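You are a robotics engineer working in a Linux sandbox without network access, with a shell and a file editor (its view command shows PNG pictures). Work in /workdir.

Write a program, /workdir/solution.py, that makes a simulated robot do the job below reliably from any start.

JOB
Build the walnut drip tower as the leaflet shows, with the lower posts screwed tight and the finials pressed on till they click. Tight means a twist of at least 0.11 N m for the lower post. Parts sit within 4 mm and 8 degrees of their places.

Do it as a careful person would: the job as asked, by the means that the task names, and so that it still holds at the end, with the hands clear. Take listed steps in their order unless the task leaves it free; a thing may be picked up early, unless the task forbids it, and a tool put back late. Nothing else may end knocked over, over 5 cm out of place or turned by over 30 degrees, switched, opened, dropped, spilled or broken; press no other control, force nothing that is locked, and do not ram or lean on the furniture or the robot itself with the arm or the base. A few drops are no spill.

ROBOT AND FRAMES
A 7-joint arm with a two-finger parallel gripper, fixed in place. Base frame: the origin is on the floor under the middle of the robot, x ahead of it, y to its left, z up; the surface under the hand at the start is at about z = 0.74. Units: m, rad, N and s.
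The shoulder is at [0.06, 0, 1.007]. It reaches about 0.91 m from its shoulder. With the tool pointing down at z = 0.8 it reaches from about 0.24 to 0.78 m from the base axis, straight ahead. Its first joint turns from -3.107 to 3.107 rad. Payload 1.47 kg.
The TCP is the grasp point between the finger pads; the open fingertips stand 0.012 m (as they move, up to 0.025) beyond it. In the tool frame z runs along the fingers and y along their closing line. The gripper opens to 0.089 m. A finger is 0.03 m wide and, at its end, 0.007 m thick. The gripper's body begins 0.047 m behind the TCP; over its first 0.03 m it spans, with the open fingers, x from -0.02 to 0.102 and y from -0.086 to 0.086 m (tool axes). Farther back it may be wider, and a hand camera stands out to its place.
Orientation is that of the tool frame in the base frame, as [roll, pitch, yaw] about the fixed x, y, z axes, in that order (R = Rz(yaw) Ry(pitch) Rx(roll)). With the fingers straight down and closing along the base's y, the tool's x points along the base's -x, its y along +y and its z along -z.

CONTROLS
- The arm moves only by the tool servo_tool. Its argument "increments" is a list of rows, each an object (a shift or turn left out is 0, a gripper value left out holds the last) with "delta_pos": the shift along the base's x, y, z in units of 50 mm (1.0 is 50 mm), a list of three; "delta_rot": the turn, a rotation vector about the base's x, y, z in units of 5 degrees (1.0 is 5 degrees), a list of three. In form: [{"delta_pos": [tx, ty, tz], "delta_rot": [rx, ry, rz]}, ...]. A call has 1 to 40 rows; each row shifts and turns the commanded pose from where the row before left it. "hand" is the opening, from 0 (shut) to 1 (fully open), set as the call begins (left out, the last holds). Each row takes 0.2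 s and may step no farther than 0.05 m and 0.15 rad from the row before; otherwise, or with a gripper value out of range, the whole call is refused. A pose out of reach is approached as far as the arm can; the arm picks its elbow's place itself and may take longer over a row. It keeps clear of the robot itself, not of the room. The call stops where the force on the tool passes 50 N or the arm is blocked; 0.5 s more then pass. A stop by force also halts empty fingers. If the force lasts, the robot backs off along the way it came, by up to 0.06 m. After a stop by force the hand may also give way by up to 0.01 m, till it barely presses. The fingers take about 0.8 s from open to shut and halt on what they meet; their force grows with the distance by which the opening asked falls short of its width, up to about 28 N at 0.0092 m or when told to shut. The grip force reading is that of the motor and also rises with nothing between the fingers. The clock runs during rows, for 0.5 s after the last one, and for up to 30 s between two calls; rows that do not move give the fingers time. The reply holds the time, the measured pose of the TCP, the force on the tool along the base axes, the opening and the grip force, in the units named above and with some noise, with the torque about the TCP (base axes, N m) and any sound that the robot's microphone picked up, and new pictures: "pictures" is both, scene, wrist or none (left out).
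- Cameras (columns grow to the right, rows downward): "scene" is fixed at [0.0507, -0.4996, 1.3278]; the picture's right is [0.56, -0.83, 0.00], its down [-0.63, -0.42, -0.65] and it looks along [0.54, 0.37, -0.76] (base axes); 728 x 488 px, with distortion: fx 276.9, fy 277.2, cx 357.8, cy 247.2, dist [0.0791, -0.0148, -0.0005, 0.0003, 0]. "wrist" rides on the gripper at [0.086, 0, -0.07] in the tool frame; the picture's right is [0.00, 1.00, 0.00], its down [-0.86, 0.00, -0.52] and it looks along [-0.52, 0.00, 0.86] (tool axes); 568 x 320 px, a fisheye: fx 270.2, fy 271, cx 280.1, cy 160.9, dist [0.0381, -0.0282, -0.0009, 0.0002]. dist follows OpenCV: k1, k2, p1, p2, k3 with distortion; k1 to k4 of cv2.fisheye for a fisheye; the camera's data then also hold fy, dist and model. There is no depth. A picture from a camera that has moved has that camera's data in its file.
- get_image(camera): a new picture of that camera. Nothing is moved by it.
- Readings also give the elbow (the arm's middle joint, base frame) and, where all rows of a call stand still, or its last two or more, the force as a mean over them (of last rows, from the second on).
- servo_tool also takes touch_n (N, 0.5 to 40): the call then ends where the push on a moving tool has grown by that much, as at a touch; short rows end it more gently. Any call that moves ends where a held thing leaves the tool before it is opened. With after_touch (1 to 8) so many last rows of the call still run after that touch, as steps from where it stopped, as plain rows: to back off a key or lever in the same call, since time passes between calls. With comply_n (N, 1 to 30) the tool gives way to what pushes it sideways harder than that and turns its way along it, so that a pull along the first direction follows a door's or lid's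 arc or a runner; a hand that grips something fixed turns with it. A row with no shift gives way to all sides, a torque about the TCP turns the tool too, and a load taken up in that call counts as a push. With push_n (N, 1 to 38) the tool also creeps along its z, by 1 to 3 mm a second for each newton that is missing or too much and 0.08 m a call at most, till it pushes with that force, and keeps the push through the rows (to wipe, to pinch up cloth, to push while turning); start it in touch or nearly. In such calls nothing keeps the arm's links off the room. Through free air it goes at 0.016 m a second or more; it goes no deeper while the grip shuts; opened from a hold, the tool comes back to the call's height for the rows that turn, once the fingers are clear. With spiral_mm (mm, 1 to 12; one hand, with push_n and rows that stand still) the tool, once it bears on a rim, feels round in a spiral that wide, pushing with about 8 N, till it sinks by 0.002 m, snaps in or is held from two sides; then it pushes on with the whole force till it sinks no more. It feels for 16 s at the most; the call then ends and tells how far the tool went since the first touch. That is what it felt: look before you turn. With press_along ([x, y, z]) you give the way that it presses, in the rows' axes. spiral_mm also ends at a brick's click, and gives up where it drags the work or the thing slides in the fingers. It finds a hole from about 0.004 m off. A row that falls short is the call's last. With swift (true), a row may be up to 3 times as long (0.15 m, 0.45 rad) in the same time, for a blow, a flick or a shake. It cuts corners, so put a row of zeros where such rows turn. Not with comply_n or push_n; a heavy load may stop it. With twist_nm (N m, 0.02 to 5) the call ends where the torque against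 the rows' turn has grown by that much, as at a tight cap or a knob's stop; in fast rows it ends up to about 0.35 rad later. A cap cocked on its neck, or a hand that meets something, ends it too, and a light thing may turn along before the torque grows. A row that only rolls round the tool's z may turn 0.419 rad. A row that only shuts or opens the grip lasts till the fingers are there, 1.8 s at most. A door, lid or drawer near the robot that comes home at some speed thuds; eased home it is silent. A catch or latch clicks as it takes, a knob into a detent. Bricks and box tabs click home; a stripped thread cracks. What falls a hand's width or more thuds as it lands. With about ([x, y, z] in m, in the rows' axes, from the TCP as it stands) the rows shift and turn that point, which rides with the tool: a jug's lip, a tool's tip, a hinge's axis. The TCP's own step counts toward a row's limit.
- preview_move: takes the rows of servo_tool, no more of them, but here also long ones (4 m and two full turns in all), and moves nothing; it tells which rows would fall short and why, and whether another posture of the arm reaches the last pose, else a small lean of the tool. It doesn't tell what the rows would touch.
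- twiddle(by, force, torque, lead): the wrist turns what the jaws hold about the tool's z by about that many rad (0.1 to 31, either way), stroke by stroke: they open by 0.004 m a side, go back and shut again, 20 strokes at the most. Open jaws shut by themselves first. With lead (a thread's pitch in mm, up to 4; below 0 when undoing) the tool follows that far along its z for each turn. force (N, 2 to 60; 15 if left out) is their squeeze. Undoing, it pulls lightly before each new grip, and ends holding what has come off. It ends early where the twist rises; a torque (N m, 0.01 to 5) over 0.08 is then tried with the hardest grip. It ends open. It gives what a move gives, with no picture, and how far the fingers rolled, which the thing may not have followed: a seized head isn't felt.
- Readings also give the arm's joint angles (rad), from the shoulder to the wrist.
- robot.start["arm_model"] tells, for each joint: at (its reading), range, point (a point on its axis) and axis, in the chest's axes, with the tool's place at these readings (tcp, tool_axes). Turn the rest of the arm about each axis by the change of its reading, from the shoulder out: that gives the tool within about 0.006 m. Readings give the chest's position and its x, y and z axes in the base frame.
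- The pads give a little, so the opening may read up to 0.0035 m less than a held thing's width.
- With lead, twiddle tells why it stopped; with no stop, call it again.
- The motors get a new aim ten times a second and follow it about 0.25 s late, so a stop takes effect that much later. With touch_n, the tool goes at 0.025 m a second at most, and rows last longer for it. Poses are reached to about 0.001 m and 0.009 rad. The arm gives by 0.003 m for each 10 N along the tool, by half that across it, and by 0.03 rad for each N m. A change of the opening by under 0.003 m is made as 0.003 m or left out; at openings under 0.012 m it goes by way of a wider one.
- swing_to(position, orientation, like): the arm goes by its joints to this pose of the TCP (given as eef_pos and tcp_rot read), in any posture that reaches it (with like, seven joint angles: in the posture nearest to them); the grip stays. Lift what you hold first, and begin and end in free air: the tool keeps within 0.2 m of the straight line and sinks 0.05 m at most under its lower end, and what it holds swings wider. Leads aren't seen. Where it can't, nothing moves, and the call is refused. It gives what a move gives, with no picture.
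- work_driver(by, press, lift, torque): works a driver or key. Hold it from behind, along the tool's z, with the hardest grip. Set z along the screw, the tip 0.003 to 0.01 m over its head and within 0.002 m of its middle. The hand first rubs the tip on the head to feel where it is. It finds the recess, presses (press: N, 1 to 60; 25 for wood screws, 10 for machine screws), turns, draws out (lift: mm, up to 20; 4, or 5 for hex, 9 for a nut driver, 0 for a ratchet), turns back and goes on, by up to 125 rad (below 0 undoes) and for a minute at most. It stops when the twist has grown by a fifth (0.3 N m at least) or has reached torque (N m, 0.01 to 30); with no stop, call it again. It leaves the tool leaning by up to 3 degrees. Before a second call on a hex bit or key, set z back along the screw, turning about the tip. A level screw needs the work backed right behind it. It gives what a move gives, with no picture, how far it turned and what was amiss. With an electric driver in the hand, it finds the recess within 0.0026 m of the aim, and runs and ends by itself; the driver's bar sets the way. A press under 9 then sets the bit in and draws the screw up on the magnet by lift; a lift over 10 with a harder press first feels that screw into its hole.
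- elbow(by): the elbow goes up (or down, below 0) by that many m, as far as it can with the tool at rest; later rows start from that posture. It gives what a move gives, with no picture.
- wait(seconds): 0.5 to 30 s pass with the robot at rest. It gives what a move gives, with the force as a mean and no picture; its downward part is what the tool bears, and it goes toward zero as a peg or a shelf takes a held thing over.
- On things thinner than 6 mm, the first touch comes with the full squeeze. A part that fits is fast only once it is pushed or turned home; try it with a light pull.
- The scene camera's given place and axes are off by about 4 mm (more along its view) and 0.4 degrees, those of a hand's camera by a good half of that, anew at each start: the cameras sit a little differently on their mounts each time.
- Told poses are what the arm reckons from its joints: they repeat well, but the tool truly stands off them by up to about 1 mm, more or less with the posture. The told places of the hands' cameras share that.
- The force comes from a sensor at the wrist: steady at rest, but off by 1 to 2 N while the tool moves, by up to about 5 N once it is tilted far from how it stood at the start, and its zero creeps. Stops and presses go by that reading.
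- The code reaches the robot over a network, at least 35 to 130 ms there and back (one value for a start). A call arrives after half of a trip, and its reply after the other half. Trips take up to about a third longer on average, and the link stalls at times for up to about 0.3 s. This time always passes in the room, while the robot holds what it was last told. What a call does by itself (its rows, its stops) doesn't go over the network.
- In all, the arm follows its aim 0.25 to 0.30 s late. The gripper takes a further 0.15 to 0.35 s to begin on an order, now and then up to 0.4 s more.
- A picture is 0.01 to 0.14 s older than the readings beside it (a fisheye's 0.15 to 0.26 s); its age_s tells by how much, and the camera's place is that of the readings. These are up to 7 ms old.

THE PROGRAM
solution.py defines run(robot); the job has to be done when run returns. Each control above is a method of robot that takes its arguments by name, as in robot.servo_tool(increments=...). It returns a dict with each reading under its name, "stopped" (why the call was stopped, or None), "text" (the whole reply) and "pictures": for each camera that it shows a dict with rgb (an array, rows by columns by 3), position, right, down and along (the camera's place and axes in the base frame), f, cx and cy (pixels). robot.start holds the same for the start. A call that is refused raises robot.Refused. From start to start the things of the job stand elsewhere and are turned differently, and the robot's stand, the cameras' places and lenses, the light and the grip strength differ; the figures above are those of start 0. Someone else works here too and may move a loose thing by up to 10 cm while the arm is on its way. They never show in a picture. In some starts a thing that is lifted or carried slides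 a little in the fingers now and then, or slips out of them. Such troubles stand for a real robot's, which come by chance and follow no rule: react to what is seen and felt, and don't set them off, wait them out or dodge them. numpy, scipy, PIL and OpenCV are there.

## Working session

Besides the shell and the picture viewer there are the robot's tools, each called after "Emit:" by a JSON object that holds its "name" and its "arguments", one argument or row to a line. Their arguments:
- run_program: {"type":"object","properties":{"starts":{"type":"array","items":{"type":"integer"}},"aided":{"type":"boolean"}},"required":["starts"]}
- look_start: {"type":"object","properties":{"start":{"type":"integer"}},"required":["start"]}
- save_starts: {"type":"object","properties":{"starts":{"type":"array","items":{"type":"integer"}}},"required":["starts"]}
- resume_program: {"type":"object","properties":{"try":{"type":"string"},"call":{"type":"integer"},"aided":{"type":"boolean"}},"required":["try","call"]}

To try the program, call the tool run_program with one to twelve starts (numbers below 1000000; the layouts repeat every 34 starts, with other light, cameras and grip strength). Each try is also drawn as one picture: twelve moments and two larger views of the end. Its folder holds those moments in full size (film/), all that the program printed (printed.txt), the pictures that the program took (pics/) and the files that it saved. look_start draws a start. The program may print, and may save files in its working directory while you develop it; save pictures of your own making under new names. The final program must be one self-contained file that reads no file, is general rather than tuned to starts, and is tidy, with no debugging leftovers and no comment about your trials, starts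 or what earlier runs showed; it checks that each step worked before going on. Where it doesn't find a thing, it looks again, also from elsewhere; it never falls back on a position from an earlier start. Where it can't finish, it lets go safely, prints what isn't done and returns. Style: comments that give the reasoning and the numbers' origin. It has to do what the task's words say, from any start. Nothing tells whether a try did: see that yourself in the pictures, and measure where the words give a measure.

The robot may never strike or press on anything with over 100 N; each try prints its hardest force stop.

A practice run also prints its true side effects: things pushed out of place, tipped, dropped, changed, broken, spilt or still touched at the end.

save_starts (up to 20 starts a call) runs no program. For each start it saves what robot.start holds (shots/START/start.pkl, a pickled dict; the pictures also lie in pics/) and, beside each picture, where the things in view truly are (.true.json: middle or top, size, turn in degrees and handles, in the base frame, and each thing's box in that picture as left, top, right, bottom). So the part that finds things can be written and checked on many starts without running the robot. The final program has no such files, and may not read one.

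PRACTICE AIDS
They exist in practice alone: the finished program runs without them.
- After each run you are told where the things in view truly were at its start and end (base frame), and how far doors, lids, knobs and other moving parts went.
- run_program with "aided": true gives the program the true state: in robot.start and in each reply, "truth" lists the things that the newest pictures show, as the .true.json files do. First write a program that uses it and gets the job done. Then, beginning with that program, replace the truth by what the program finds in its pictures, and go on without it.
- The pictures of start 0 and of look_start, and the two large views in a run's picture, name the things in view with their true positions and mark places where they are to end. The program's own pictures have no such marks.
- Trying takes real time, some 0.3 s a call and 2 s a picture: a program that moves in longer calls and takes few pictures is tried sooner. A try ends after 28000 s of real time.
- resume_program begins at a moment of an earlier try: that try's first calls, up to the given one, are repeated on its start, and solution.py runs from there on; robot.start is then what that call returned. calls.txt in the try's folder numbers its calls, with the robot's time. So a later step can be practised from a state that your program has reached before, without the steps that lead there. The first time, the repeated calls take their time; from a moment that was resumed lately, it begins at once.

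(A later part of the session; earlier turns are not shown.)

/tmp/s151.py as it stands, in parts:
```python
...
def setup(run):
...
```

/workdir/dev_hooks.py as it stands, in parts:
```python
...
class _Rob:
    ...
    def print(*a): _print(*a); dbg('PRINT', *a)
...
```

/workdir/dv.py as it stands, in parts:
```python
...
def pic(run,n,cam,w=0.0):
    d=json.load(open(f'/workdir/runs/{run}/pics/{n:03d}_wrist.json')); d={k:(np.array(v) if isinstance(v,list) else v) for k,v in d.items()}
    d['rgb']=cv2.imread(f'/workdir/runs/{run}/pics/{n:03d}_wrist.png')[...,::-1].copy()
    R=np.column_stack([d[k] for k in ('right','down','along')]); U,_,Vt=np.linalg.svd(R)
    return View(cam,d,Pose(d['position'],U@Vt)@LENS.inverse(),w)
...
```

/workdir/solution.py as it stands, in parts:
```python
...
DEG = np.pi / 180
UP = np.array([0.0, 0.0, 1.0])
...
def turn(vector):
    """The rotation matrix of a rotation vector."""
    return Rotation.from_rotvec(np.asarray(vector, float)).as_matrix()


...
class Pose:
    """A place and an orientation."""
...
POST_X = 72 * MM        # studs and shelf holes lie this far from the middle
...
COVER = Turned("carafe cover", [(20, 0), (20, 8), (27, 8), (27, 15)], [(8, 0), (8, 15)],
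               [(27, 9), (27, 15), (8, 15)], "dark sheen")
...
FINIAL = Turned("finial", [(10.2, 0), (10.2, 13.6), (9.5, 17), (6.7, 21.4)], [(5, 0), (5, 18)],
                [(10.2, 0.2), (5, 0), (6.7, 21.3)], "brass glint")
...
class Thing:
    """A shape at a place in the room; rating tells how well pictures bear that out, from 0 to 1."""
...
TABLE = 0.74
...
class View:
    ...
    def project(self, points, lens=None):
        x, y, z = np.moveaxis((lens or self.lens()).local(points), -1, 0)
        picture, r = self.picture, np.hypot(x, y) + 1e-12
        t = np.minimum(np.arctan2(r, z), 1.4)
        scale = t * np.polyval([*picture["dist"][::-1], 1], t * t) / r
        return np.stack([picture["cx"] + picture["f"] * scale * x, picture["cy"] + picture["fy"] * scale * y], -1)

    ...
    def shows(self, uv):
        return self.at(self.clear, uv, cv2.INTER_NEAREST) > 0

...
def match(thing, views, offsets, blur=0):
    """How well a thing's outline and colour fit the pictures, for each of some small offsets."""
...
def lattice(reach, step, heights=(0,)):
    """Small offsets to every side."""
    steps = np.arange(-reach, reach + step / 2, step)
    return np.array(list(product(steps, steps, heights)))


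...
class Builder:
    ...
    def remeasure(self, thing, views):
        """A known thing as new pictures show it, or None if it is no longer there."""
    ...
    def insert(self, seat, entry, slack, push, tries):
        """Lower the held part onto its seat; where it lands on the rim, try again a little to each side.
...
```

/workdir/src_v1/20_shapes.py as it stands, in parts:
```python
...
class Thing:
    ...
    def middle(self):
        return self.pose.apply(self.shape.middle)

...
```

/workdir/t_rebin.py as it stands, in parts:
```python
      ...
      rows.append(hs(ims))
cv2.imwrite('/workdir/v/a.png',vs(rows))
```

Emit:
{"name": "run_program", "arguments": {
  "starts": [151,156,159,160,161,162,163,164,165,166,167,168]
}}

```text
start 151: the program ran to its end; ended at 1635 s after 632 calls; force stops 0; side effects: none; picture: runs/044_start151/film.png
truly, at the start (base frame, m): walnut tower base middle [0.508, 0.282, 0.754], turned -43.0 degrees; upper post middle [0.387, 0.517, 0.82], turned -45.0 degrees; tower shelf middle [0.756, 0.155, 0.758], turned -45.0 degrees; white seat ring middle [0.593, 0.091, 0.754], turned -45.0 degrees; upper post middle [0.426, 0.479, 0.82], turned -45.0 degrees; tower shelf middle [0.698, 0.097, 0.758], turned -45.0 degrees; white seat ring middle [0.646, 0.038, 0.754], turned -45.0 degrees; drip carafe middle [0.239, 0.538, 0.796], turned -45.0 degrees; carafe cover middle [0.176, 0.464, 0.753], turned -75.0 degrees; brew glass middle [0.354, 0.248, 0.787], turned -38.0 degrees; stone filter middle [0.233, 0.354, 0.775], turned -169.0 degrees; shower dish middle [0.327, 0.387, 0.754], turned -176.0 degrees; drip valve middle [0.752, -0.03, 0.76], turned -43.0 degrees; water glass middle [0.089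, 0.427, 0.794], turned -135.0 degrees; tower lid middle [0.591, -0.025, 0.76], turned -151.0 degrees; lower post middle [0.277, 0.626, 0.824], turned -45.0 degrees
truly, at the end (base frame, m): walnut tower base middle [0.508, 0.282, 0.754], turned -43.0 degrees; upper post middle [0.561, 0.233, 0.964], turned -88.0 degrees; tower shelf middle [0.508, 0.282, 0.885], turned -43.0 degrees; white seat ring middle [0.508, 0.282, 1.028], turned -22.0 degrees; upper post middle [0.456, 0.332, 0.964], turned -58.0 degrees; tower shelf middle [0.508, 0.283, 1.023], turned -44.0 degrees; white seat ring middle [0.507, 0.282, 0.89], turned -12.0 degrees; drip carafe middle [0.508, 0.282, 0.808], turned -103.0 degrees; carafe cover middle [0.509, 0.283, 0.858], turned -133.0 degrees; brew glass middle [0.507, 0.282, 0.921], turned -66.0 degrees; stone filter middle [0.508, 0.283, 0.931], turned 158.0 degrees; shower dish middle [0.507, 0.283, 0.97], turned 99.0 degrees; drip valve middle [0.507, 0.283, 1.02], turned 1.0 degrees; water glass middle [0.508, 0.283, 1.073], turned 169.0 degrees; tower lid middle [0.508, 0.283, 1.128], turned -133.0 degrees; lower post middle [0.561, 0.233, 0.837], turned -102.0 degrees
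Step 16: the drip valve can't be grasped where it is.
Step 16: the drip valve can't be grasped where it is.
Step 16: the drip valve can't be grasped where it is.

start 156: the program ran to its end; ended at 2084 s after 970 calls; force stops 0; side effects: none; picture: runs/044_start156/film.png
truly, at the start (base frame, m): walnut tower base middle [0.554, -0.222, 0.754], turned 80.0 degrees; upper post middle [0.606, 0.035, 0.82], turned -90.0 degrees; tower shelf middle [0.594, -0.475, 0.758], turned -90.0 degrees; white seat ring middle [0.434, -0.405, 0.754], turned -90.0 degrees; upper post middle [0.606, -0.02, 0.82], turned -90.0 degrees; tower shelf middle [0.512, -0.475, 0.758], turned -90.0 degrees; white seat ring middle [0.434, -0.48, 0.754], turned -90.0 degrees; drip carafe middle [0.516, 0.155, 0.796], turned -90.0 degrees; carafe cover middle [0.421, 0.17, 0.753], turned -90.0 degrees; brew glass middle [0.563, -0.091, 0.775], turned -176.0 degrees; stone filter middle [0.436, 0.07, 0.775], turned -90.0 degrees; shower dish middle [0.401, -0.108, 0.748], turned -27.0 degrees; drip valve middle [0.454, -0.633, 0.763], turned 4.0 degrees; water glass middle [0.338, 0.072, 0.794], turned 12.0 degrees; tower lid middle [0.349, -0.49, 0.76], turned 117.0 degrees; lower post middle [0.606, 0.19, 0.824], turned -90.0 degrees
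truly, at the end (base frame, m): walnut tower base middle [0.554, -0.222, 0.754], turned 80.0 degrees; upper post middle [0.567, -0.151, 0.964], turned -116.0 degrees; tower shelf middle [0.555, -0.221, 0.885], turned -100.0 degrees; white seat ring middle [0.555, -0.221, 0.89], turned -82.0 degrees; upper post middle [0.541, -0.292, 0.964], turned -108.0 degrees; tower shelf middle [0.553, -0.222, 1.023], turned -100.0 degrees; white seat ring middle [0.553, -0.222, 1.028], turned 91.0 degrees; drip carafe middle [0.553, -0.222, 0.808], turned -149.0 degrees; carafe cover middle [0.554, -0.223, 0.858], turned -131.0 degrees; brew glass middle [0.554, -0.221, 0.921], turned -158.0 degrees; stone filter middle [0.554, -0.221, 0.931], turned -131.0 degrees; shower dish middle [0.554, -0.222, 0.97], turned -45.0 degrees; drip valve middle [0.554, -0.223, 1.02], turned -31.0 degrees; water glass middle [0.554, -0.223, 1.073], turned -28.0 degrees; tower lid middle [0.555, -0.224, 1.128], turned 151.0 degrees; lower post middle [0.541, -0.293, 0.837], turned -152.0 degrees
Step 6: the seat ring has slipped out of the fingers.
Step 6: the seat ring doesn't go into its place.
Step 6: the seat ring was laid down to be taken anew.
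Step 15: the seat ring isn't where it was.
Step 16: the drip valve was laid down to be taken anew.

start 159: the program ran to its end; ended at 1042 s after 449 calls; force stops 0; side effects: none; picture: runs/044_start159/film.png
truly, at the start (base frame, m): walnut tower base middle [0.527, -0.205, 0.754], turned -71.0 degrees; upper post middle [0.606, 0.035, 0.82], turned -90.0 degrees; tower shelf middle [0.594, -0.475, 0.758], turned -90.0 degrees; white seat ring middle [0.434, -0.405, 0.754], turned -90.0 degrees; upper post middle [0.606, -0.02, 0.82], turned -90.0 degrees; tower shelf middle [0.512, -0.475, 0.758], turned -90.0 degrees; white seat ring middle [0.434, -0.48, 0.754], turned -90.0 degrees; drip carafe middle [0.516, 0.155, 0.796], turned -90.0 degrees; carafe cover middle [0.421, 0.17, 0.753], turned -90.0 degrees; brew glass middle [0.363, -0.109, 0.787], turned -156.0 degrees; stone filter middle [0.473, 0.074, 0.775], turned -11.0 degrees; shower dish middle [0.365, -0.203, 0.748], turned -89.0 degrees; drip valve middle [0.357, -0.583, 0.77], turned -177.0 degrees; water glass middle [0.354, 0.11, 0.794], turned -90.0 degrees; tower lid middle [0.347, -0.478, 0.76], turned -83.0 degrees; lower post middle [0.606, 0.19, 0.824], turned -90.0 degrees
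truly, at the end (base frame, m): walnut tower base middle [0.527, -0.206, 0.754], turned -71.0 degrees; upper post middle [0.55, -0.274, 0.964], turned -131.0 degrees; tower shelf middle [0.527, -0.205, 0.885], turned -71.0 degrees; white seat ring middle [0.527, -0.205, 1.028], turned -55.0 degrees; upper post middle [0.504, -0.137, 0.964], turned -109.0 degrees; tower shelf middle [0.527, -0.205, 1.023], turned -71.0 degrees; white seat ring middle [0.527, -0.205, 0.89], turned -55.0 degrees; drip carafe middle [0.526, -0.206, 0.808], turned -131.0 degrees; carafe cover middle [0.527, -0.206, 0.858], turned -138.0 degrees; brew glass middle [0.527, -0.205, 0.921], turned -161.0 degrees; stone filter middle [0.527, -0.205, 0.931], turned -46.0 degrees; shower dish middle [0.527, -0.205, 0.97], turned -78.0 degrees; drip valve middle [0.528, -0.205, 1.02], turned -143.0 degrees; water glass middle [0.528, -0.205, 1.073], turned -139.0 degrees; tower lid middle [0.528, -0.205, 1.128], turned -50.0 degrees; lower post middle [0.55, -0.274, 0.837], turned -158.0 degrees

start 160: the program ran to its end; ended at 1230 s after 527 calls; force stops 0; side effects: none; picture: runs/044_start160/film.png
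truly, at the start (base frame, m): walnut tower base middle [0.483, -0.076, 0.754], turned -79.0 degrees; upper post middle [0.606, 0.135, 0.82], turned -90.0 degrees; tower shelf middle [0.594, -0.375, 0.758], turned -90.0 degrees; white seat ring middle [0.434, -0.305, 0.754], turned -90.0 degrees; upper post middle [0.606, 0.08, 0.82], turned -90.0 degrees; tower shelf middle [0.512, -0.375, 0.758], turned -90.0 degrees; white seat ring middle [0.434, -0.38, 0.754], turned -90.0 degrees; drip carafe middle [0.516, 0.255, 0.796], turned -90.0 degrees; carafe cover middle [0.421, 0.27, 0.753], turned -90.0 degrees; brew glass middle [0.527, 0.075, 0.793], turned -85.0 degrees; stone filter middle [0.436, 0.17, 0.775], turned -90.0 degrees; shower dish middle [0.315, -0.051, 0.748], turned -132.0 degrees; drip valve middle [0.324, -0.481, 0.77], turned -54.0 degrees; water glass middle [0.354, 0.21, 0.794], turned -90.0 degrees; tower lid middle [0.351, -0.379, 0.76], turned 115.0 degrees; lower post middle [0.606, 0.29, 0.824], turned -90.0 degrees
truly, at the end (base frame, m): walnut tower base middle [0.484, -0.076, 0.754], turned -80.0 degrees; tower shelf middle [0.484, -0.076, 0.885], turned -80.0 degrees; white seat ring middle [0.483, -0.077, 1.028], turned -58.0 degrees; upper post middle [0.471, -0.005, 0.964], turned -95.0 degrees; tower shelf middle [0.484, -0.077, 1.023], turned -79.0 degrees; white seat ring middle [0.484, -0.076, 0.89], turned -48.0 degrees; drip carafe middle [0.485, -0.078, 0.808], turned -140.0 degrees; brew glass middle [0.484, -0.076, 0.921], turned 29.0 degrees; stone filter middle [0.484, -0.076, 0.931], turned -124.0 degrees; shower dish middle [0.485, -0.076, 0.97], turned -129.0 degrees; drip valve middle [0.483, -0.076, 1.02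], turned -1.0 degrees; water glass middle [0.484, -0.076, 1.073], turned -139.0 degrees; tower lid middle [0.485, -0.077, 1.128], turned 154.0 degrees; lower post middle [0.471, -0.006, 0.837], turned -108.0 degrees; brass finial middle [0.471, -0.005, 1.04], turned -135.0 degrees; brass finial middle [0.497, -0.147, 1.04], turned -21.0 degrees
Step 1: the lower post isn't where it was.
Step 7: the brew glass isn't where it was.

start 161: the program ran to its end; ended at 1120 s after 465 calls; force stops 0; side effects: none; picture: runs/044_start161/film.png
truly, at the start (base frame, m): walnut tower base middle [0.411, -0.052, 0.754], turned 114.0 degrees; upper post middle [0.556, 0.185, 0.82], turned -90.0 degrees; tower shelf middle [0.544, -0.352, 0.758], turned -95.0 degrees; white seat ring middle [0.39, -0.269, 0.754], turned -95.0 degrees; upper post middle [0.556, 0.13, 0.82], turned -90.0 degrees; tower shelf middle [0.462, -0.345, 0.758], turned -95.0 degrees; white seat ring middle [0.288, -0.403, 0.754], turned -96.0 degrees; drip carafe middle [0.477, 0.302, 0.796], turned -83.0 degrees; carafe cover middle [0.371, 0.32, 0.753], turned -90.0 degrees; brew glass middle [0.442, 0.137, 0.793], turned 159.0 degrees; stone filter middle [0.386, 0.22, 0.775], turned -90.0 degrees; shower dish middle [0.333, 0.129, 0.754], turned 100.0 degrees; drip valve middle [0.368, -0.519, 0.764], turned 60.0 degrees; water glass middle [0.278, 0.281, 0.795], turned -80.0 degrees; tower lid middle [0.31, -0.308, 0.76], turned -95.0 degrees; lower post middle [0.556, 0.34, 0.824], turned -90.0 degrees
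truly, at the end (base frame, m): walnut tower base middle [0.41, -0.051, 0.754], turned 114.0 degrees; upper post middle [0.439, -0.117, 0.964], turned -126.0 degrees; tower shelf middle [0.411, -0.052, 0.885], turned -66.0 degrees; white seat ring middle [0.411, -0.051, 1.028], turned -42.0 degrees; upper post middle [0.381, 0.015, 0.964], turned -104.0 degrees; tower shelf middle [0.41, -0.051, 1.023], turned -66.0 degrees; white seat ring middle [0.41, -0.052, 0.89], turned -42.0 degrees; drip carafe middle [0.411, -0.052, 0.808], turned -127.0 degrees; carafe cover middle [0.412, -0.052, 0.858], turned -149.0 degrees; brew glass middle [0.41, -0.051, 0.921], turned 138.0 degrees; stone filter middle [0.411, -0.051, 0.931], turned 106.0 degrees; shower dish middle [0.411, -0.051, 0.97], turned 19.0 degrees; drip valve middle [0.411, -0.051, 1.02], turned 113.0 degrees; water glass middle [0.411, -0.051, 1.073], turned -138.0 degrees; tower lid middle [0.411, -0.052, 1.128], turned -49.0 degrees; lower post middle [0.44, -0.117, 0.837], turned -143.0 degrees

start 162: the program ran to its end; ended at 1060 s after 448 calls; force stops 0; side effects: none; picture: runs/044_start162/film.png
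truly, at the start (base frame, m): walnut tower base middle [0.555, 0.279, 0.754], turned 92.0 degrees; upper post middle [0.427, 0.481, 0.82], turned -43.0 degrees; tower shelf middle [0.791, 0.119, 0.758], turned -45.0 degrees; white seat ring middle [0.629, 0.056, 0.754], turned -45.0 degrees; upper post middle [0.467, 0.444, 0.82], turned -43.0 degrees; tower shelf middle [0.733, 0.062, 0.758], turned -45.0 degrees; white seat ring middle [0.682, 0.003, 0.754], turned -45.0 degrees; drip carafe middle [0.278, 0.496, 0.796], turned -43.0 degrees; carafe cover middle [0.202, 0.437, 0.753], turned -43.0 degrees; brew glass middle [0.42, 0.369, 0.793], turned -38.0 degrees; stone filter middle [0.286, 0.38, 0.775], turned -43.0 degrees; shower dish middle [0.35, 0.142, 0.748], turned 86.0 degrees; drip valve middle [0.764, -0.109, 0.77], turned -176.0 degrees; water glass middle [0.153, 0.373, 0.794], turned -106.0 degrees; tower lid middle [0.607, -0.03, 0.76], turned -45.0 degrees; lower post middle [0.313, 0.586, 0.824], turned -43.0 degrees
truly, at the end (base frame, m): walnut tower base middle [0.554, 0.279, 0.754], turned 92.0 degrees; upper post middle [0.557, 0.207, 0.964], turned -79.0 degrees; tower shelf middle [0.555, 0.278, 0.885], turned 92.0 degrees; white seat ring middle [0.554, 0.279, 1.028], turned 3.0 degrees; upper post middle [0.552, 0.351, 0.964], turned -55.0 degrees; tower shelf middle [0.555, 0.279, 1.023], turned 92.0 degrees; white seat ring middle [0.554, 0.278, 0.89], turned -11.0 degrees; drip carafe middle [0.555, 0.279, 0.808], turned -78.0 degrees; carafe cover middle [0.556, 0.279, 0.858], turned -101.0 degrees; brew glass middle [0.555, 0.279, 0.921], turned -43.0 degrees; stone filter middle [0.554, 0.278, 0.931], turned -71.0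 degrees; shower dish middle [0.555, 0.279, 0.97], turned 88.0 degrees; drip valve middle [0.554, 0.279, 1.02], turned -137.0 degrees; water glass middle [0.555, 0.279, 1.073], turned -149.0 degrees; tower lid middle [0.555, 0.279, 1.128], turned -13.0 degrees; lower post middle [0.557, 0.207, 0.837], turned -103.0 degrees

start 163: the program ran to its end; ended at 1603 s after 645 calls; force stops 0; side effects: none; picture: runs/044_start163/film.png
truly, at the start (base frame, m): walnut tower base middle [0.45, 0.327, 0.754], turned 67.0 degrees; upper post middle [0.374, 0.564, 0.82], turned -44.0 degrees; tower shelf middle [0.721, 0.19, 0.758], turned -45.0 degrees; white seat ring middle [0.558, 0.127, 0.754], turned -45.0 degrees; upper post middle [0.414, 0.526, 0.82], turned -44.0 degrees; tower shelf middle [0.663, 0.132, 0.758], turned -45.0 degrees; white seat ring middle [0.611, 0.074, 0.754], turned -45.0 degrees; drip carafe middle [0.225, 0.583, 0.796], turned -44.0 degrees; carafe cover middle [0.108, 0.504, 0.753], turned 59.0 degrees; brew glass middle [0.326, 0.493, 0.793], turned -44.0 degrees; stone filter middle [0.231, 0.466, 0.775], turned -44.0 degrees; shower dish middle [0.213, 0.374, 0.754], turned -139.0 degrees; drip valve middle [0.7, -0.075, 0.764], turned 107.0 degrees; water glass middle [0.146, 0.435, 0.794], turned -44.0 degrees; tower lid middle [0.578, -0.007, 0.76], turned 55.0 degrees; lower post middle [0.263, 0.672, 0.824], turned -44.0 degrees
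truly, at the end (base frame, m): walnut tower base middle [0.45, 0.327, 0.754], turned 67.0 degrees; upper post middle [0.422, 0.26, 0.964], turned -72.0 degrees; tower shelf middle [0.45, 0.327, 0.885], turned 67.0 degrees; white seat ring middle [0.45, 0.327, 1.028], turned 15.0 degrees; upper post middle [0.478, 0.394, 0.964], turned -60.0 degrees; tower shelf middle [0.45, 0.327, 1.023], turned 68.0 degrees; white seat ring middle [0.451, 0.327, 0.89], turned -9.0 degrees; drip carafe middle [0.45, 0.328, 0.808], turned -82.0 degrees; carafe cover middle [0.45, 0.329, 0.858], turned 21.0 degrees; brew glass middle [0.451, 0.327, 0.921], turned -87.0 degrees; stone filter middle [0.45, 0.328, 0.931], turned -86.0 degrees; shower dish middle [0.451, 0.327, 0.97], turned -117.0 degrees; drip valve middle [0.451, 0.328, 1.02], turned 152.0 degrees; water glass middle [0.451, 0.328, 1.073], turned -92.0 degrees; tower lid middle [0.452, 0.328, 1.128], turned 93.0 degrees; lower post middle [0.422, 0.261, 0.837], turned -94.0 degrees
Step 4: the carafe cover needs another grasp.
Step 4: the carafe cover can't be grasped where it is.
Step 4: the carafe cover can't be grasped where it is.
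Step 7: the brew glass isn't where it was.
Step 9: the shower dish isn't where it was.

start 164: the program ran to its end; ended at 1047 s after 452 calls; force stops 0; side effects: none; picture: runs/044_start164/film.png
truly, at the start (base frame, m): walnut tower base middle [0.475, 0.304, 0.754], turned 79.0 degrees; upper post middle [0.361, 0.557, 0.82], turned -45.0 degrees; tower shelf middle [0.721, 0.19, 0.758], turned -45.0 degrees; white seat ring middle [0.598, -0.042, 0.754], turned 115.0 degrees; upper post middle [0.401, 0.518, 0.82], turned -45.0 degrees; tower shelf middle [0.663, 0.132, 0.758], turned -45.0 degrees; white seat ring middle [0.611, 0.074, 0.754], turned -45.0 degrees; drip carafe middle [0.213, 0.577, 0.796], turned -45.0 degrees; carafe cover middle [0.135, 0.52, 0.753], turned -45.0 degrees; brew glass middle [0.33, 0.423, 0.793], turned -79.0 degrees; stone filter middle [0.093, 0.458, 0.775], turned 128.0 degrees; shower dish middle [0.292, 0.248, 0.748], turned -69.0 degrees; drip valve middle [0.731, -0.111, 0.764], turned 99.0 degrees; water glass middle [0.182, 0.371, 0.794], turned -52.0 degrees; tower lid middle [0.536, 0.041, 0.76], turned -45.0 degrees; lower post middle [0.251, 0.666, 0.824], turned -45.0 degrees
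truly, at the end (base frame, m): walnut tower base middle [0.475, 0.304, 0.754], turned 79.0 degrees; upper post middle [0.461, 0.233, 0.964], turned -78.0 degrees; tower shelf middle [0.475, 0.304, 0.885], turned 79.0 degrees; white seat ring middle [0.476, 0.304, 1.028], turned 158.0 degrees; upper post middle [0.488, 0.375, 0.964], turned -63.0 degrees; tower shelf middle [0.476, 0.304, 1.023], turned 79.0 degrees; white seat ring middle [0.475, 0.304, 0.89], turned -12.0 degrees; drip carafe middle [0.475, 0.304, 0.808], turned -85.0 degrees; brew glass middle [0.475, 0.304, 0.921], turned -89.0 degrees; stone filter middle [0.475, 0.305, 0.931], turned 73.0 degrees; shower dish middle [0.476, 0.304, 0.97], turned -132.0 degrees; drip valve middle [0.476, 0.305, 1.02], turned 141.0 degrees; water glass middle [0.476, 0.305, 1.073], turned -92.0 degrees; tower lid middle [0.477, 0.306, 1.128], turned -17.0 degrees; lower post middle [0.461, 0.233, 0.837], turned -104.0 degrees; lower post middle [0.488, 0.375, 0.837], turned -65.0 degrees

start 165: the program ran to its end; ended at 1036 s after 454 calls; force stops 0; side effects: none; picture: runs/044_start165/film.png
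truly, at the start (base frame, m): walnut tower base middle [0.538, -0.145, 0.754], turned 52.0 degrees; upper post middle [0.615, 0.09, 0.82], turned -90.0 degrees; tower shelf middle [0.594, -0.425, 0.758], turned -90.0 degrees; white seat ring middle [0.434, -0.355, 0.754], turned -90.0 degrees; upper post middle [0.615, 0.035, 0.82], turned -90.0 degrees; tower shelf middle [0.512, -0.425, 0.758], turned -90.0 degrees; white seat ring middle [0.357, -0.466, 0.754], turned -107.0 degrees; drip carafe middle [0.526, 0.21, 0.796], turned -90.0 degrees; carafe cover middle [0.431, 0.226, 0.753], turned -90.0 degrees; brew glass middle [0.496, 0.046, 0.793], turned -130.0 degrees; stone filter middle [0.445, 0.126, 0.775], turned -90.0 degrees; shower dish middle [0.373, -0.12, 0.748], turned -121.0 degrees; drip valve middle [0.337, -0.557, 0.77], turned 166.0 degrees; water glass middle [0.364, 0.166, 0.794], turned -90.0 degrees; tower lid middle [0.344, -0.371, 0.76], turned -32.0 degrees; lower post middle [0.616, 0.245, 0.824], turned -90.0 degrees
truly, at the end (base frame, m): walnut tower base middle [0.538, -0.145, 0.754], turned 51.0 degrees; upper post middle [0.492, -0.201, 0.964], turned -130.0 degrees; tower shelf middle [0.537, -0.145, 0.885], turned 51.0 degrees; white seat ring middle [0.537, -0.145, 1.028], turned -52.0 degrees; upper post middle [0.583, -0.088, 0.964], turned -98.0 degrees; tower shelf middle [0.538, -0.145, 1.023], turned 51.0 degrees; white seat ring middle [0.537, -0.145, 0.89], turned -69.0 degrees; drip carafe middle [0.538, -0.145, 0.808], turned -121.0 degrees; brew glass middle [0.537, -0.145, 0.921], turned -152.0 degrees; stone filter middle [0.536, -0.146, 0.931], turned -123.0 degrees; shower dish middle [0.537, -0.144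, 0.97], turned -87.0 degrees; drip valve middle [0.538, -0.145, 1.02], turned -143.0 degrees; water glass middle [0.538, -0.145, 1.073], turned -136.0 degrees; tower lid middle [0.539, -0.145, 1.128], turned 4.0 degrees; lower post middle [0.493, -0.201, 0.837], turned -154.0 degrees; lower post middle [0.582, -0.089, 0.837], turned -111.0 degrees

start 166: the program ran to its end; ended at 1188 s after 520 calls; force stops 0; side effects: none; picture: runs/044_start166/film.png
truly, at the start (base frame, m): walnut tower base middle [0.538, -0.134, 0.754], turned -94.0 degrees; upper post middle [0.606, 0.135, 0.82], turned -90.0 degrees; tower shelf middle [0.594, -0.375, 0.758], turned -90.0 degrees; white seat ring middle [0.345, -0.42, 0.754], turned 71.0 degrees; upper post middle [0.606, 0.08, 0.82], turned -90.0 degrees; tower shelf middle [0.512, -0.375, 0.758], turned -90.0 degrees; white seat ring middle [0.434, -0.38, 0.754], turned -90.0 degrees; drip carafe middle [0.516, 0.255, 0.796], turned -90.0 degrees; carafe cover middle [0.421, 0.27, 0.753], turned -90.0 degrees; brew glass middle [0.317, -0.002, 0.787], turned 7.0 degrees; stone filter middle [0.356, 0.137, 0.775], turned 104.0 degrees; shower dish middle [0.392, -0.087, 0.748], turned -78.0 degrees; drip valve middle [0.406, -0.533, 0.762], turned -10.0 degrees; water glass middle [0.354, 0.21, 0.794], turned -90.0 degrees; tower lid middle [0.348, -0.311, 0.76], turned 41.0 degrees; lower post middle [0.606, 0.29, 0.824], turned -90.0 degrees
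truly, at the end (base frame, m): walnut tower base middle [0.538, -0.134, 0.754], turned -94.0 degrees; upper post middle [0.533, -0.206, 0.964], turned -131.0 degrees; tower shelf middle [0.538, -0.133, 0.885], turned -94.0 degrees; white seat ring middle [0.538, -0.134, 1.028], turned 115.0 degrees; upper post middle [0.542, -0.062, 0.964], turned -109.0 degrees; tower shelf middle [0.538, -0.134, 1.023], turned -93.0 degrees; white seat ring middle [0.538, -0.134, 0.89], turned -53.0 degrees; drip carafe middle [0.537, -0.135, 0.808], turned -156.0 degrees; carafe cover middle [0.537, -0.136, 0.858], turned -153.0 degrees; brew glass middle [0.538, -0.133, 0.921], turned -9.0 degrees; stone filter middle [0.538, -0.133, 0.931], turned 63.0 degrees; shower dish middle [0.538, -0.134, 0.97], turned -52.0 degrees; drip valve middle [0.538, -0.134, 1.02], turned -30.0 degrees; water glass middle [0.539, -0.134, 1.073], turned -146.0 degrees; tower lid middle [0.539, -0.134, 1.128], turned 75.0 degrees; lower post middle [0.533, -0.206, 0.837], turned -155.0 degrees

start 167: the program ran to its end; ended at 1042 s after 449 calls; force stops 0; side effects: none; picture: runs/044_start167/film.png
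truly, at the start (base frame, m): walnut tower base middle [0.528, -0.188, 0.754], turned -12.0 degrees; upper post middle [0.606, 0.085, 0.82], turned -90.0 degrees; tower shelf middle [0.594, -0.425, 0.758], turned -90.0 degrees; white seat ring middle [0.434, -0.355, 0.754], turned -90.0 degrees; upper post middle [0.606, 0.03, 0.82], turned -90.0 degrees; tower shelf middle [0.512, -0.425, 0.758], turned -90.0 degrees; white seat ring middle [0.434, -0.43, 0.754], turned -90.0 degrees; drip carafe middle [0.516, 0.205, 0.796], turned -90.0 degrees; carafe cover middle [0.421, 0.22, 0.753], turned -90.0 degrees; brew glass middle [0.521, 0.07, 0.793], turned -90.0 degrees; stone filter middle [0.41, 0.086, 0.775], turned -176.0 degrees; shower dish middle [0.402, -0.057, 0.748], turned 99.0 degrees; drip valve middle [0.462, -0.639, 0.764], turned 45.0 degrees; water glass middle [0.354, 0.16, 0.794], turned -90.0 degrees; tower lid middle [0.358, -0.4, 0.76], turned -90.0 degrees; lower post middle [0.606, 0.24, 0.824], turned -90.0 degrees
truly, at the end (base frame, m): walnut tower base middle [0.528, -0.188, 0.754], turned -12.0 degrees; upper post middle [0.599, -0.204, 0.964], turned -125.0 degrees; tower shelf middle [0.528, -0.188, 0.885], turned -13.0 degrees; white seat ring middle [0.53, -0.188, 1.028], turned -64.0 degrees; upper post middle [0.458, -0.173, 0.964], turned -117.0 degrees; tower shelf middle [0.529, -0.188, 1.023], turned -12.0 degrees; white seat ring middle [0.528, -0.188, 0.89], turned -65.0 degrees; drip carafe middle [0.529, -0.188, 0.808], turned -133.0 degrees; carafe cover middle [0.529, -0.188, 0.858], turned -132.0 degrees; brew glass middle [0.528, -0.188, 0.921], turned -140.0 degrees; stone filter middle [0.528, -0.188, 0.931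], turned 149.0 degrees; shower dish middle [0.529, -0.188, 0.97], turned 86.0 degrees; drip valve middle [0.53, -0.188, 1.02], turned 85.0 degrees; water glass middle [0.53, -0.188, 1.073], turned -132.0 degrees; tower lid middle [0.531, -0.188, 1.128], turned -50.0 degrees; lower post middle [0.599, -0.204, 0.837], turned -150.0 degrees

start 168: the program ran to its end; ended at 1069 s after 468 calls; force stops 0; side effects: none; picture: runs/044_start168/film.png
truly, at the start (base frame, m): walnut tower base middle [0.505, -0.207, 0.754], turned 121.0 degrees; upper post middle [0.61, 0.039, 0.82], turned -88.0 degrees; tower shelf middle [0.594, -0.475, 0.758], turned -90.0 degrees; white seat ring middle [0.434, -0.405, 0.754], turned -90.0 degrees; upper post middle [0.612, -0.016, 0.82], turned -88.0 degrees; tower shelf middle [0.512, -0.475, 0.758], turned -90.0 degrees; white seat ring middle [0.434, -0.48, 0.754], turned -90.0 degrees; drip carafe middle [0.515, 0.155, 0.796], turned -88.0 degrees; carafe cover middle [0.419, 0.165, 0.753], turned -88.0 degrees; brew glass middle [0.537, -0.019, 0.793], turned 113.0 degrees; stone filter middle [0.428, 0.072, 0.775], turned -1.0 degrees; shower dish middle [0.336, -0.144, 0.748], turned 39.0 degrees; drip valve middle [0.382, -0.623, 0.77], turned -146.0 degrees; water glass middle [0.336, 0.135, 0.794], turned -86.0 degrees; tower lid middle [0.349, -0.47, 0.76], turned -40.0 degrees; lower post middle [0.603, 0.193, 0.824], turned -88.0 degrees
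truly, at the end (base frame, m): walnut tower base middle [0.505, -0.207, 0.754], turned 121.0 degrees; upper post middle [0.468, -0.145, 0.964], turned -116.0 degrees; tower shelf middle [0.505, -0.207, 0.885], turned -59.0 degrees; white seat ring middle [0.506, -0.207, 1.028], turned -62.0 degrees; upper post middle [0.542, -0.269, 0.964], turned -108.0 degrees; tower shelf middle [0.505, -0.207, 1.023], turned -59.0 degrees; white seat ring middle [0.505, -0.207, 0.89], turned -57.0 degrees; drip carafe middle [0.506, -0.208, 0.808], turned -124.0 degrees; brew glass middle [0.505, -0.207, 0.921], turned 107.0 degrees; stone filter middle [0.505, -0.207, 0.931], turned -37.0 degrees; shower dish middle [0.506, -0.207, 0.97], turned 48.0 degrees; drip valve middle [0.506, -0.207, 1.02], turned -108.0 degrees; water glass middle [0.506, -0.207, 1.073], turned -138.0 degrees; tower lid middle [0.507, -0.207, 1.128], turned -1.0 degrees; lower post middle [0.542, -0.269, 0.837], turned -157.0 degrees; lower post middle [0.468, -0.145, 0.837], turned -119.0 degrees
```

```bash
cd /workdir; cmp solution.py /tmp/solution_v10.py && cmp solution.py runs/044_start168/solution.py && echo "solution.py = the clean file that was run"; cat > /tmp/chk.py <<'EOF'
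import sys; sys.path.insert(0,'/tmp')
from s151 import *
END={151:(.508,.282,-43),156:(.554,-.222,80),159:(.527,-.206,-71),160:(.484,-.076,-80),161:(.41,-.051,114),162:(.554,.279,92),163:(.45,.327,67),164:(.475,.304,79),165:(.538,-.145,51),166:(.538,-.134,-94),167:(.528,-.188,-12),168:(.505,-.207,121)}
def lab(v,t):
    im=cv2.resize(v.rgb[...,::-1],None,fx=.8,fy=.8,interpolation=cv2.INTER_AREA); cv2.putText(im,t,(3,18),0,.6,(0,255,255),2); return im
ims=[];cov=[]
for s,(x,y,yaw) in END.items():
    run=f'044_start{s}'; b,ns=setup(run); base=Pose([x,y,TABLE],turn(UP*yaw*DEG))
    V=[pic(run,n,b.camera,.06) for n in ns[-14:]]
    out=[]
    for side in (-1,1):
        f=Thing(FINIAL,base@Pose([side*POST_X,0,.288])); vs=[v for v in V if v.told.p[2]>1.1 and v.shows(v.project(f.middle[None]))[0]]
        vs=sorted(vs,key=lambda v:np.linalg.norm(v.told.p-f.middle))[:5]
        g=b.remeasure(f,vs); out.append(g and (((g.middle-f.middle)*1000).round(1).tolist(),round(float(g.rating),2)))
    print(s,'finials off by (mm)',out,flush=True)
    ims.append(lab(V[-3],str(s)))
    if s in (160,164,165,168):
        c=Thing(COVER,base@Pose([0,0,.110])); best=[]
        for n in ns[len(ns)//4:]:
            v=pic(run,n,b.camera,.06)
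            if np.linalg.norm(v.told.p-c.middle)<.25 and v.shows(v.project(c.middle[None]))[0]: best.append((match(c,[v],lattice(.002,.001)).max(),n,v))
        best.sort(key=lambda r:-r[0]); g=b.remeasure(c,[r[2] for r in best[:2]])
        print('   cover',[r[1] for r in best[:2]],g and (((g.middle-c.middle)*1000).round(1),round(g.pose.tilt/DEG,1),round(float(g.rating),2))); cov.append(lab(best[0][2],f'{s} cover'))
ims+=cov
cv2.imwrite('/workdir/v/a.png',np.vstack([np.hstack(ims[k:k+4]) for k in range(0,16,4)]))
EOF
timeout 560 python3 /tmp/chk.py
```

```text
solution.py = the clean file that was run
151 finials off by (mm) [([0.1, 1.8, 0.1], 0.49), ([0.8, 1.1, 1.5], 0.61)]
156 finials off by (mm) [([-1.0, 0.6, 1.5], 0.69), ([-0.3, 0.4, 1.2], 0.59)]
159 finials off by (mm) [None, ([-1.1, -1.2, 0.5], 0.78)]
160 finials off by (mm) [([0.1, 0.3, 1.3], 0.52), ([1.6, 0.4, 2.3], 0.64)]
   cover [177, 179] (array([ 2.2, -1.4,  0.7]), np.float64(0.4), 0.77)
161 finials off by (mm) [([-0.3, -0.3, 0.8], 0.66), ([-0.2, 0.3, 0.9], 0.54)]
162 finials off by (mm) [([1.4, 0.2, 1.4], 0.61), ([1.1, 0.2, 0.2], 0.59)]
163 finials off by (mm) [None, ([0.2, 0.6, 1.0], 0.74)]
164 finials off by (mm) [([0.4, 0.1, 1.7], 0.49), ([-0.3, 0.4, 0.4], 0.66)]
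   cover [153, 155] (array([0.8, 0.7, 0.4]), np.float64(0.2), 0.78)
165 finials off by (mm) [([-1.4, -0.6, 1.4], 0.63), ([-1.9, 0.5, 0.8], 0.6)]
   cover [154, 156] (array([-2.1, -0.3,  0.6]), np.float64(0.1), 0.8)
166 finials off by (mm) [([-1.0, -0.5, 0.4], 0.56), ([0.7, -1.2, 2.5], 0.64)]
167 finials off by (mm) [None, ([0.9, -0.2, 1.6], 0.74)]
168 finials off by (mm) [([1.2, 0.5, 1.8], 0.77), None]
   cover [156, 158] (array([2.4, 0. , 0.9]), np.float64(0.2), 0.71)
```

View /workdir/v/a.png

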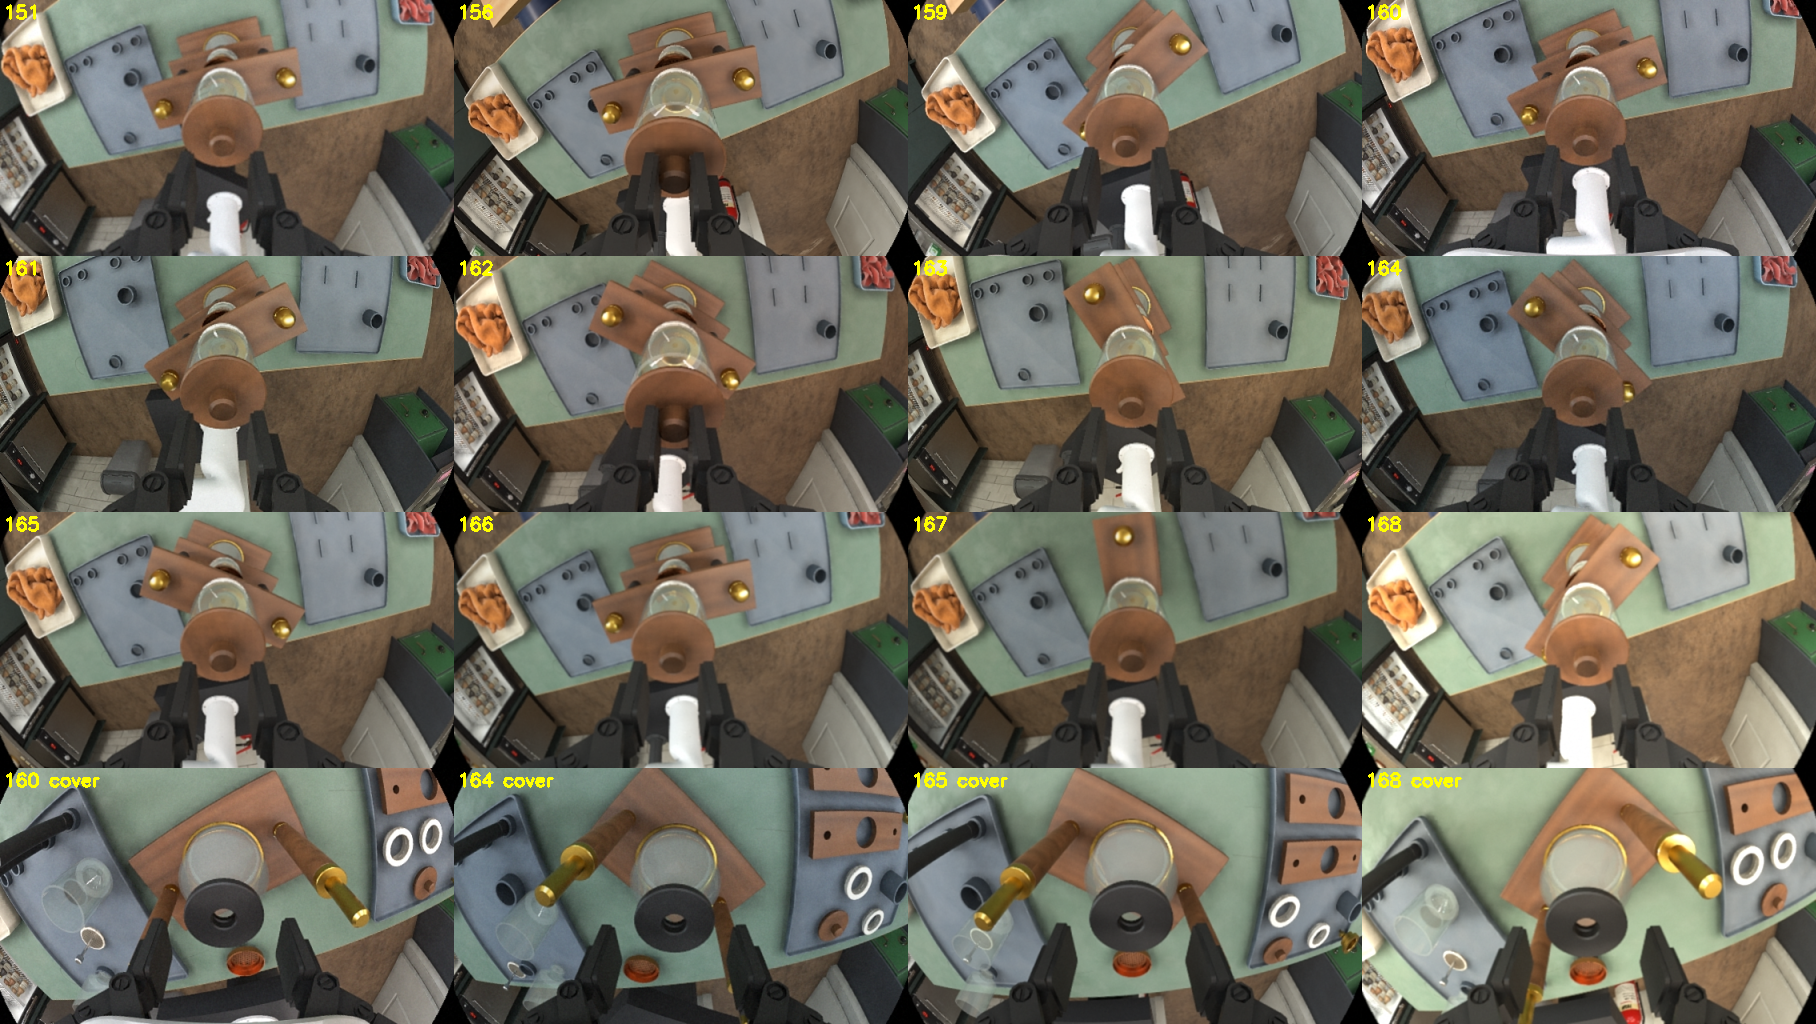

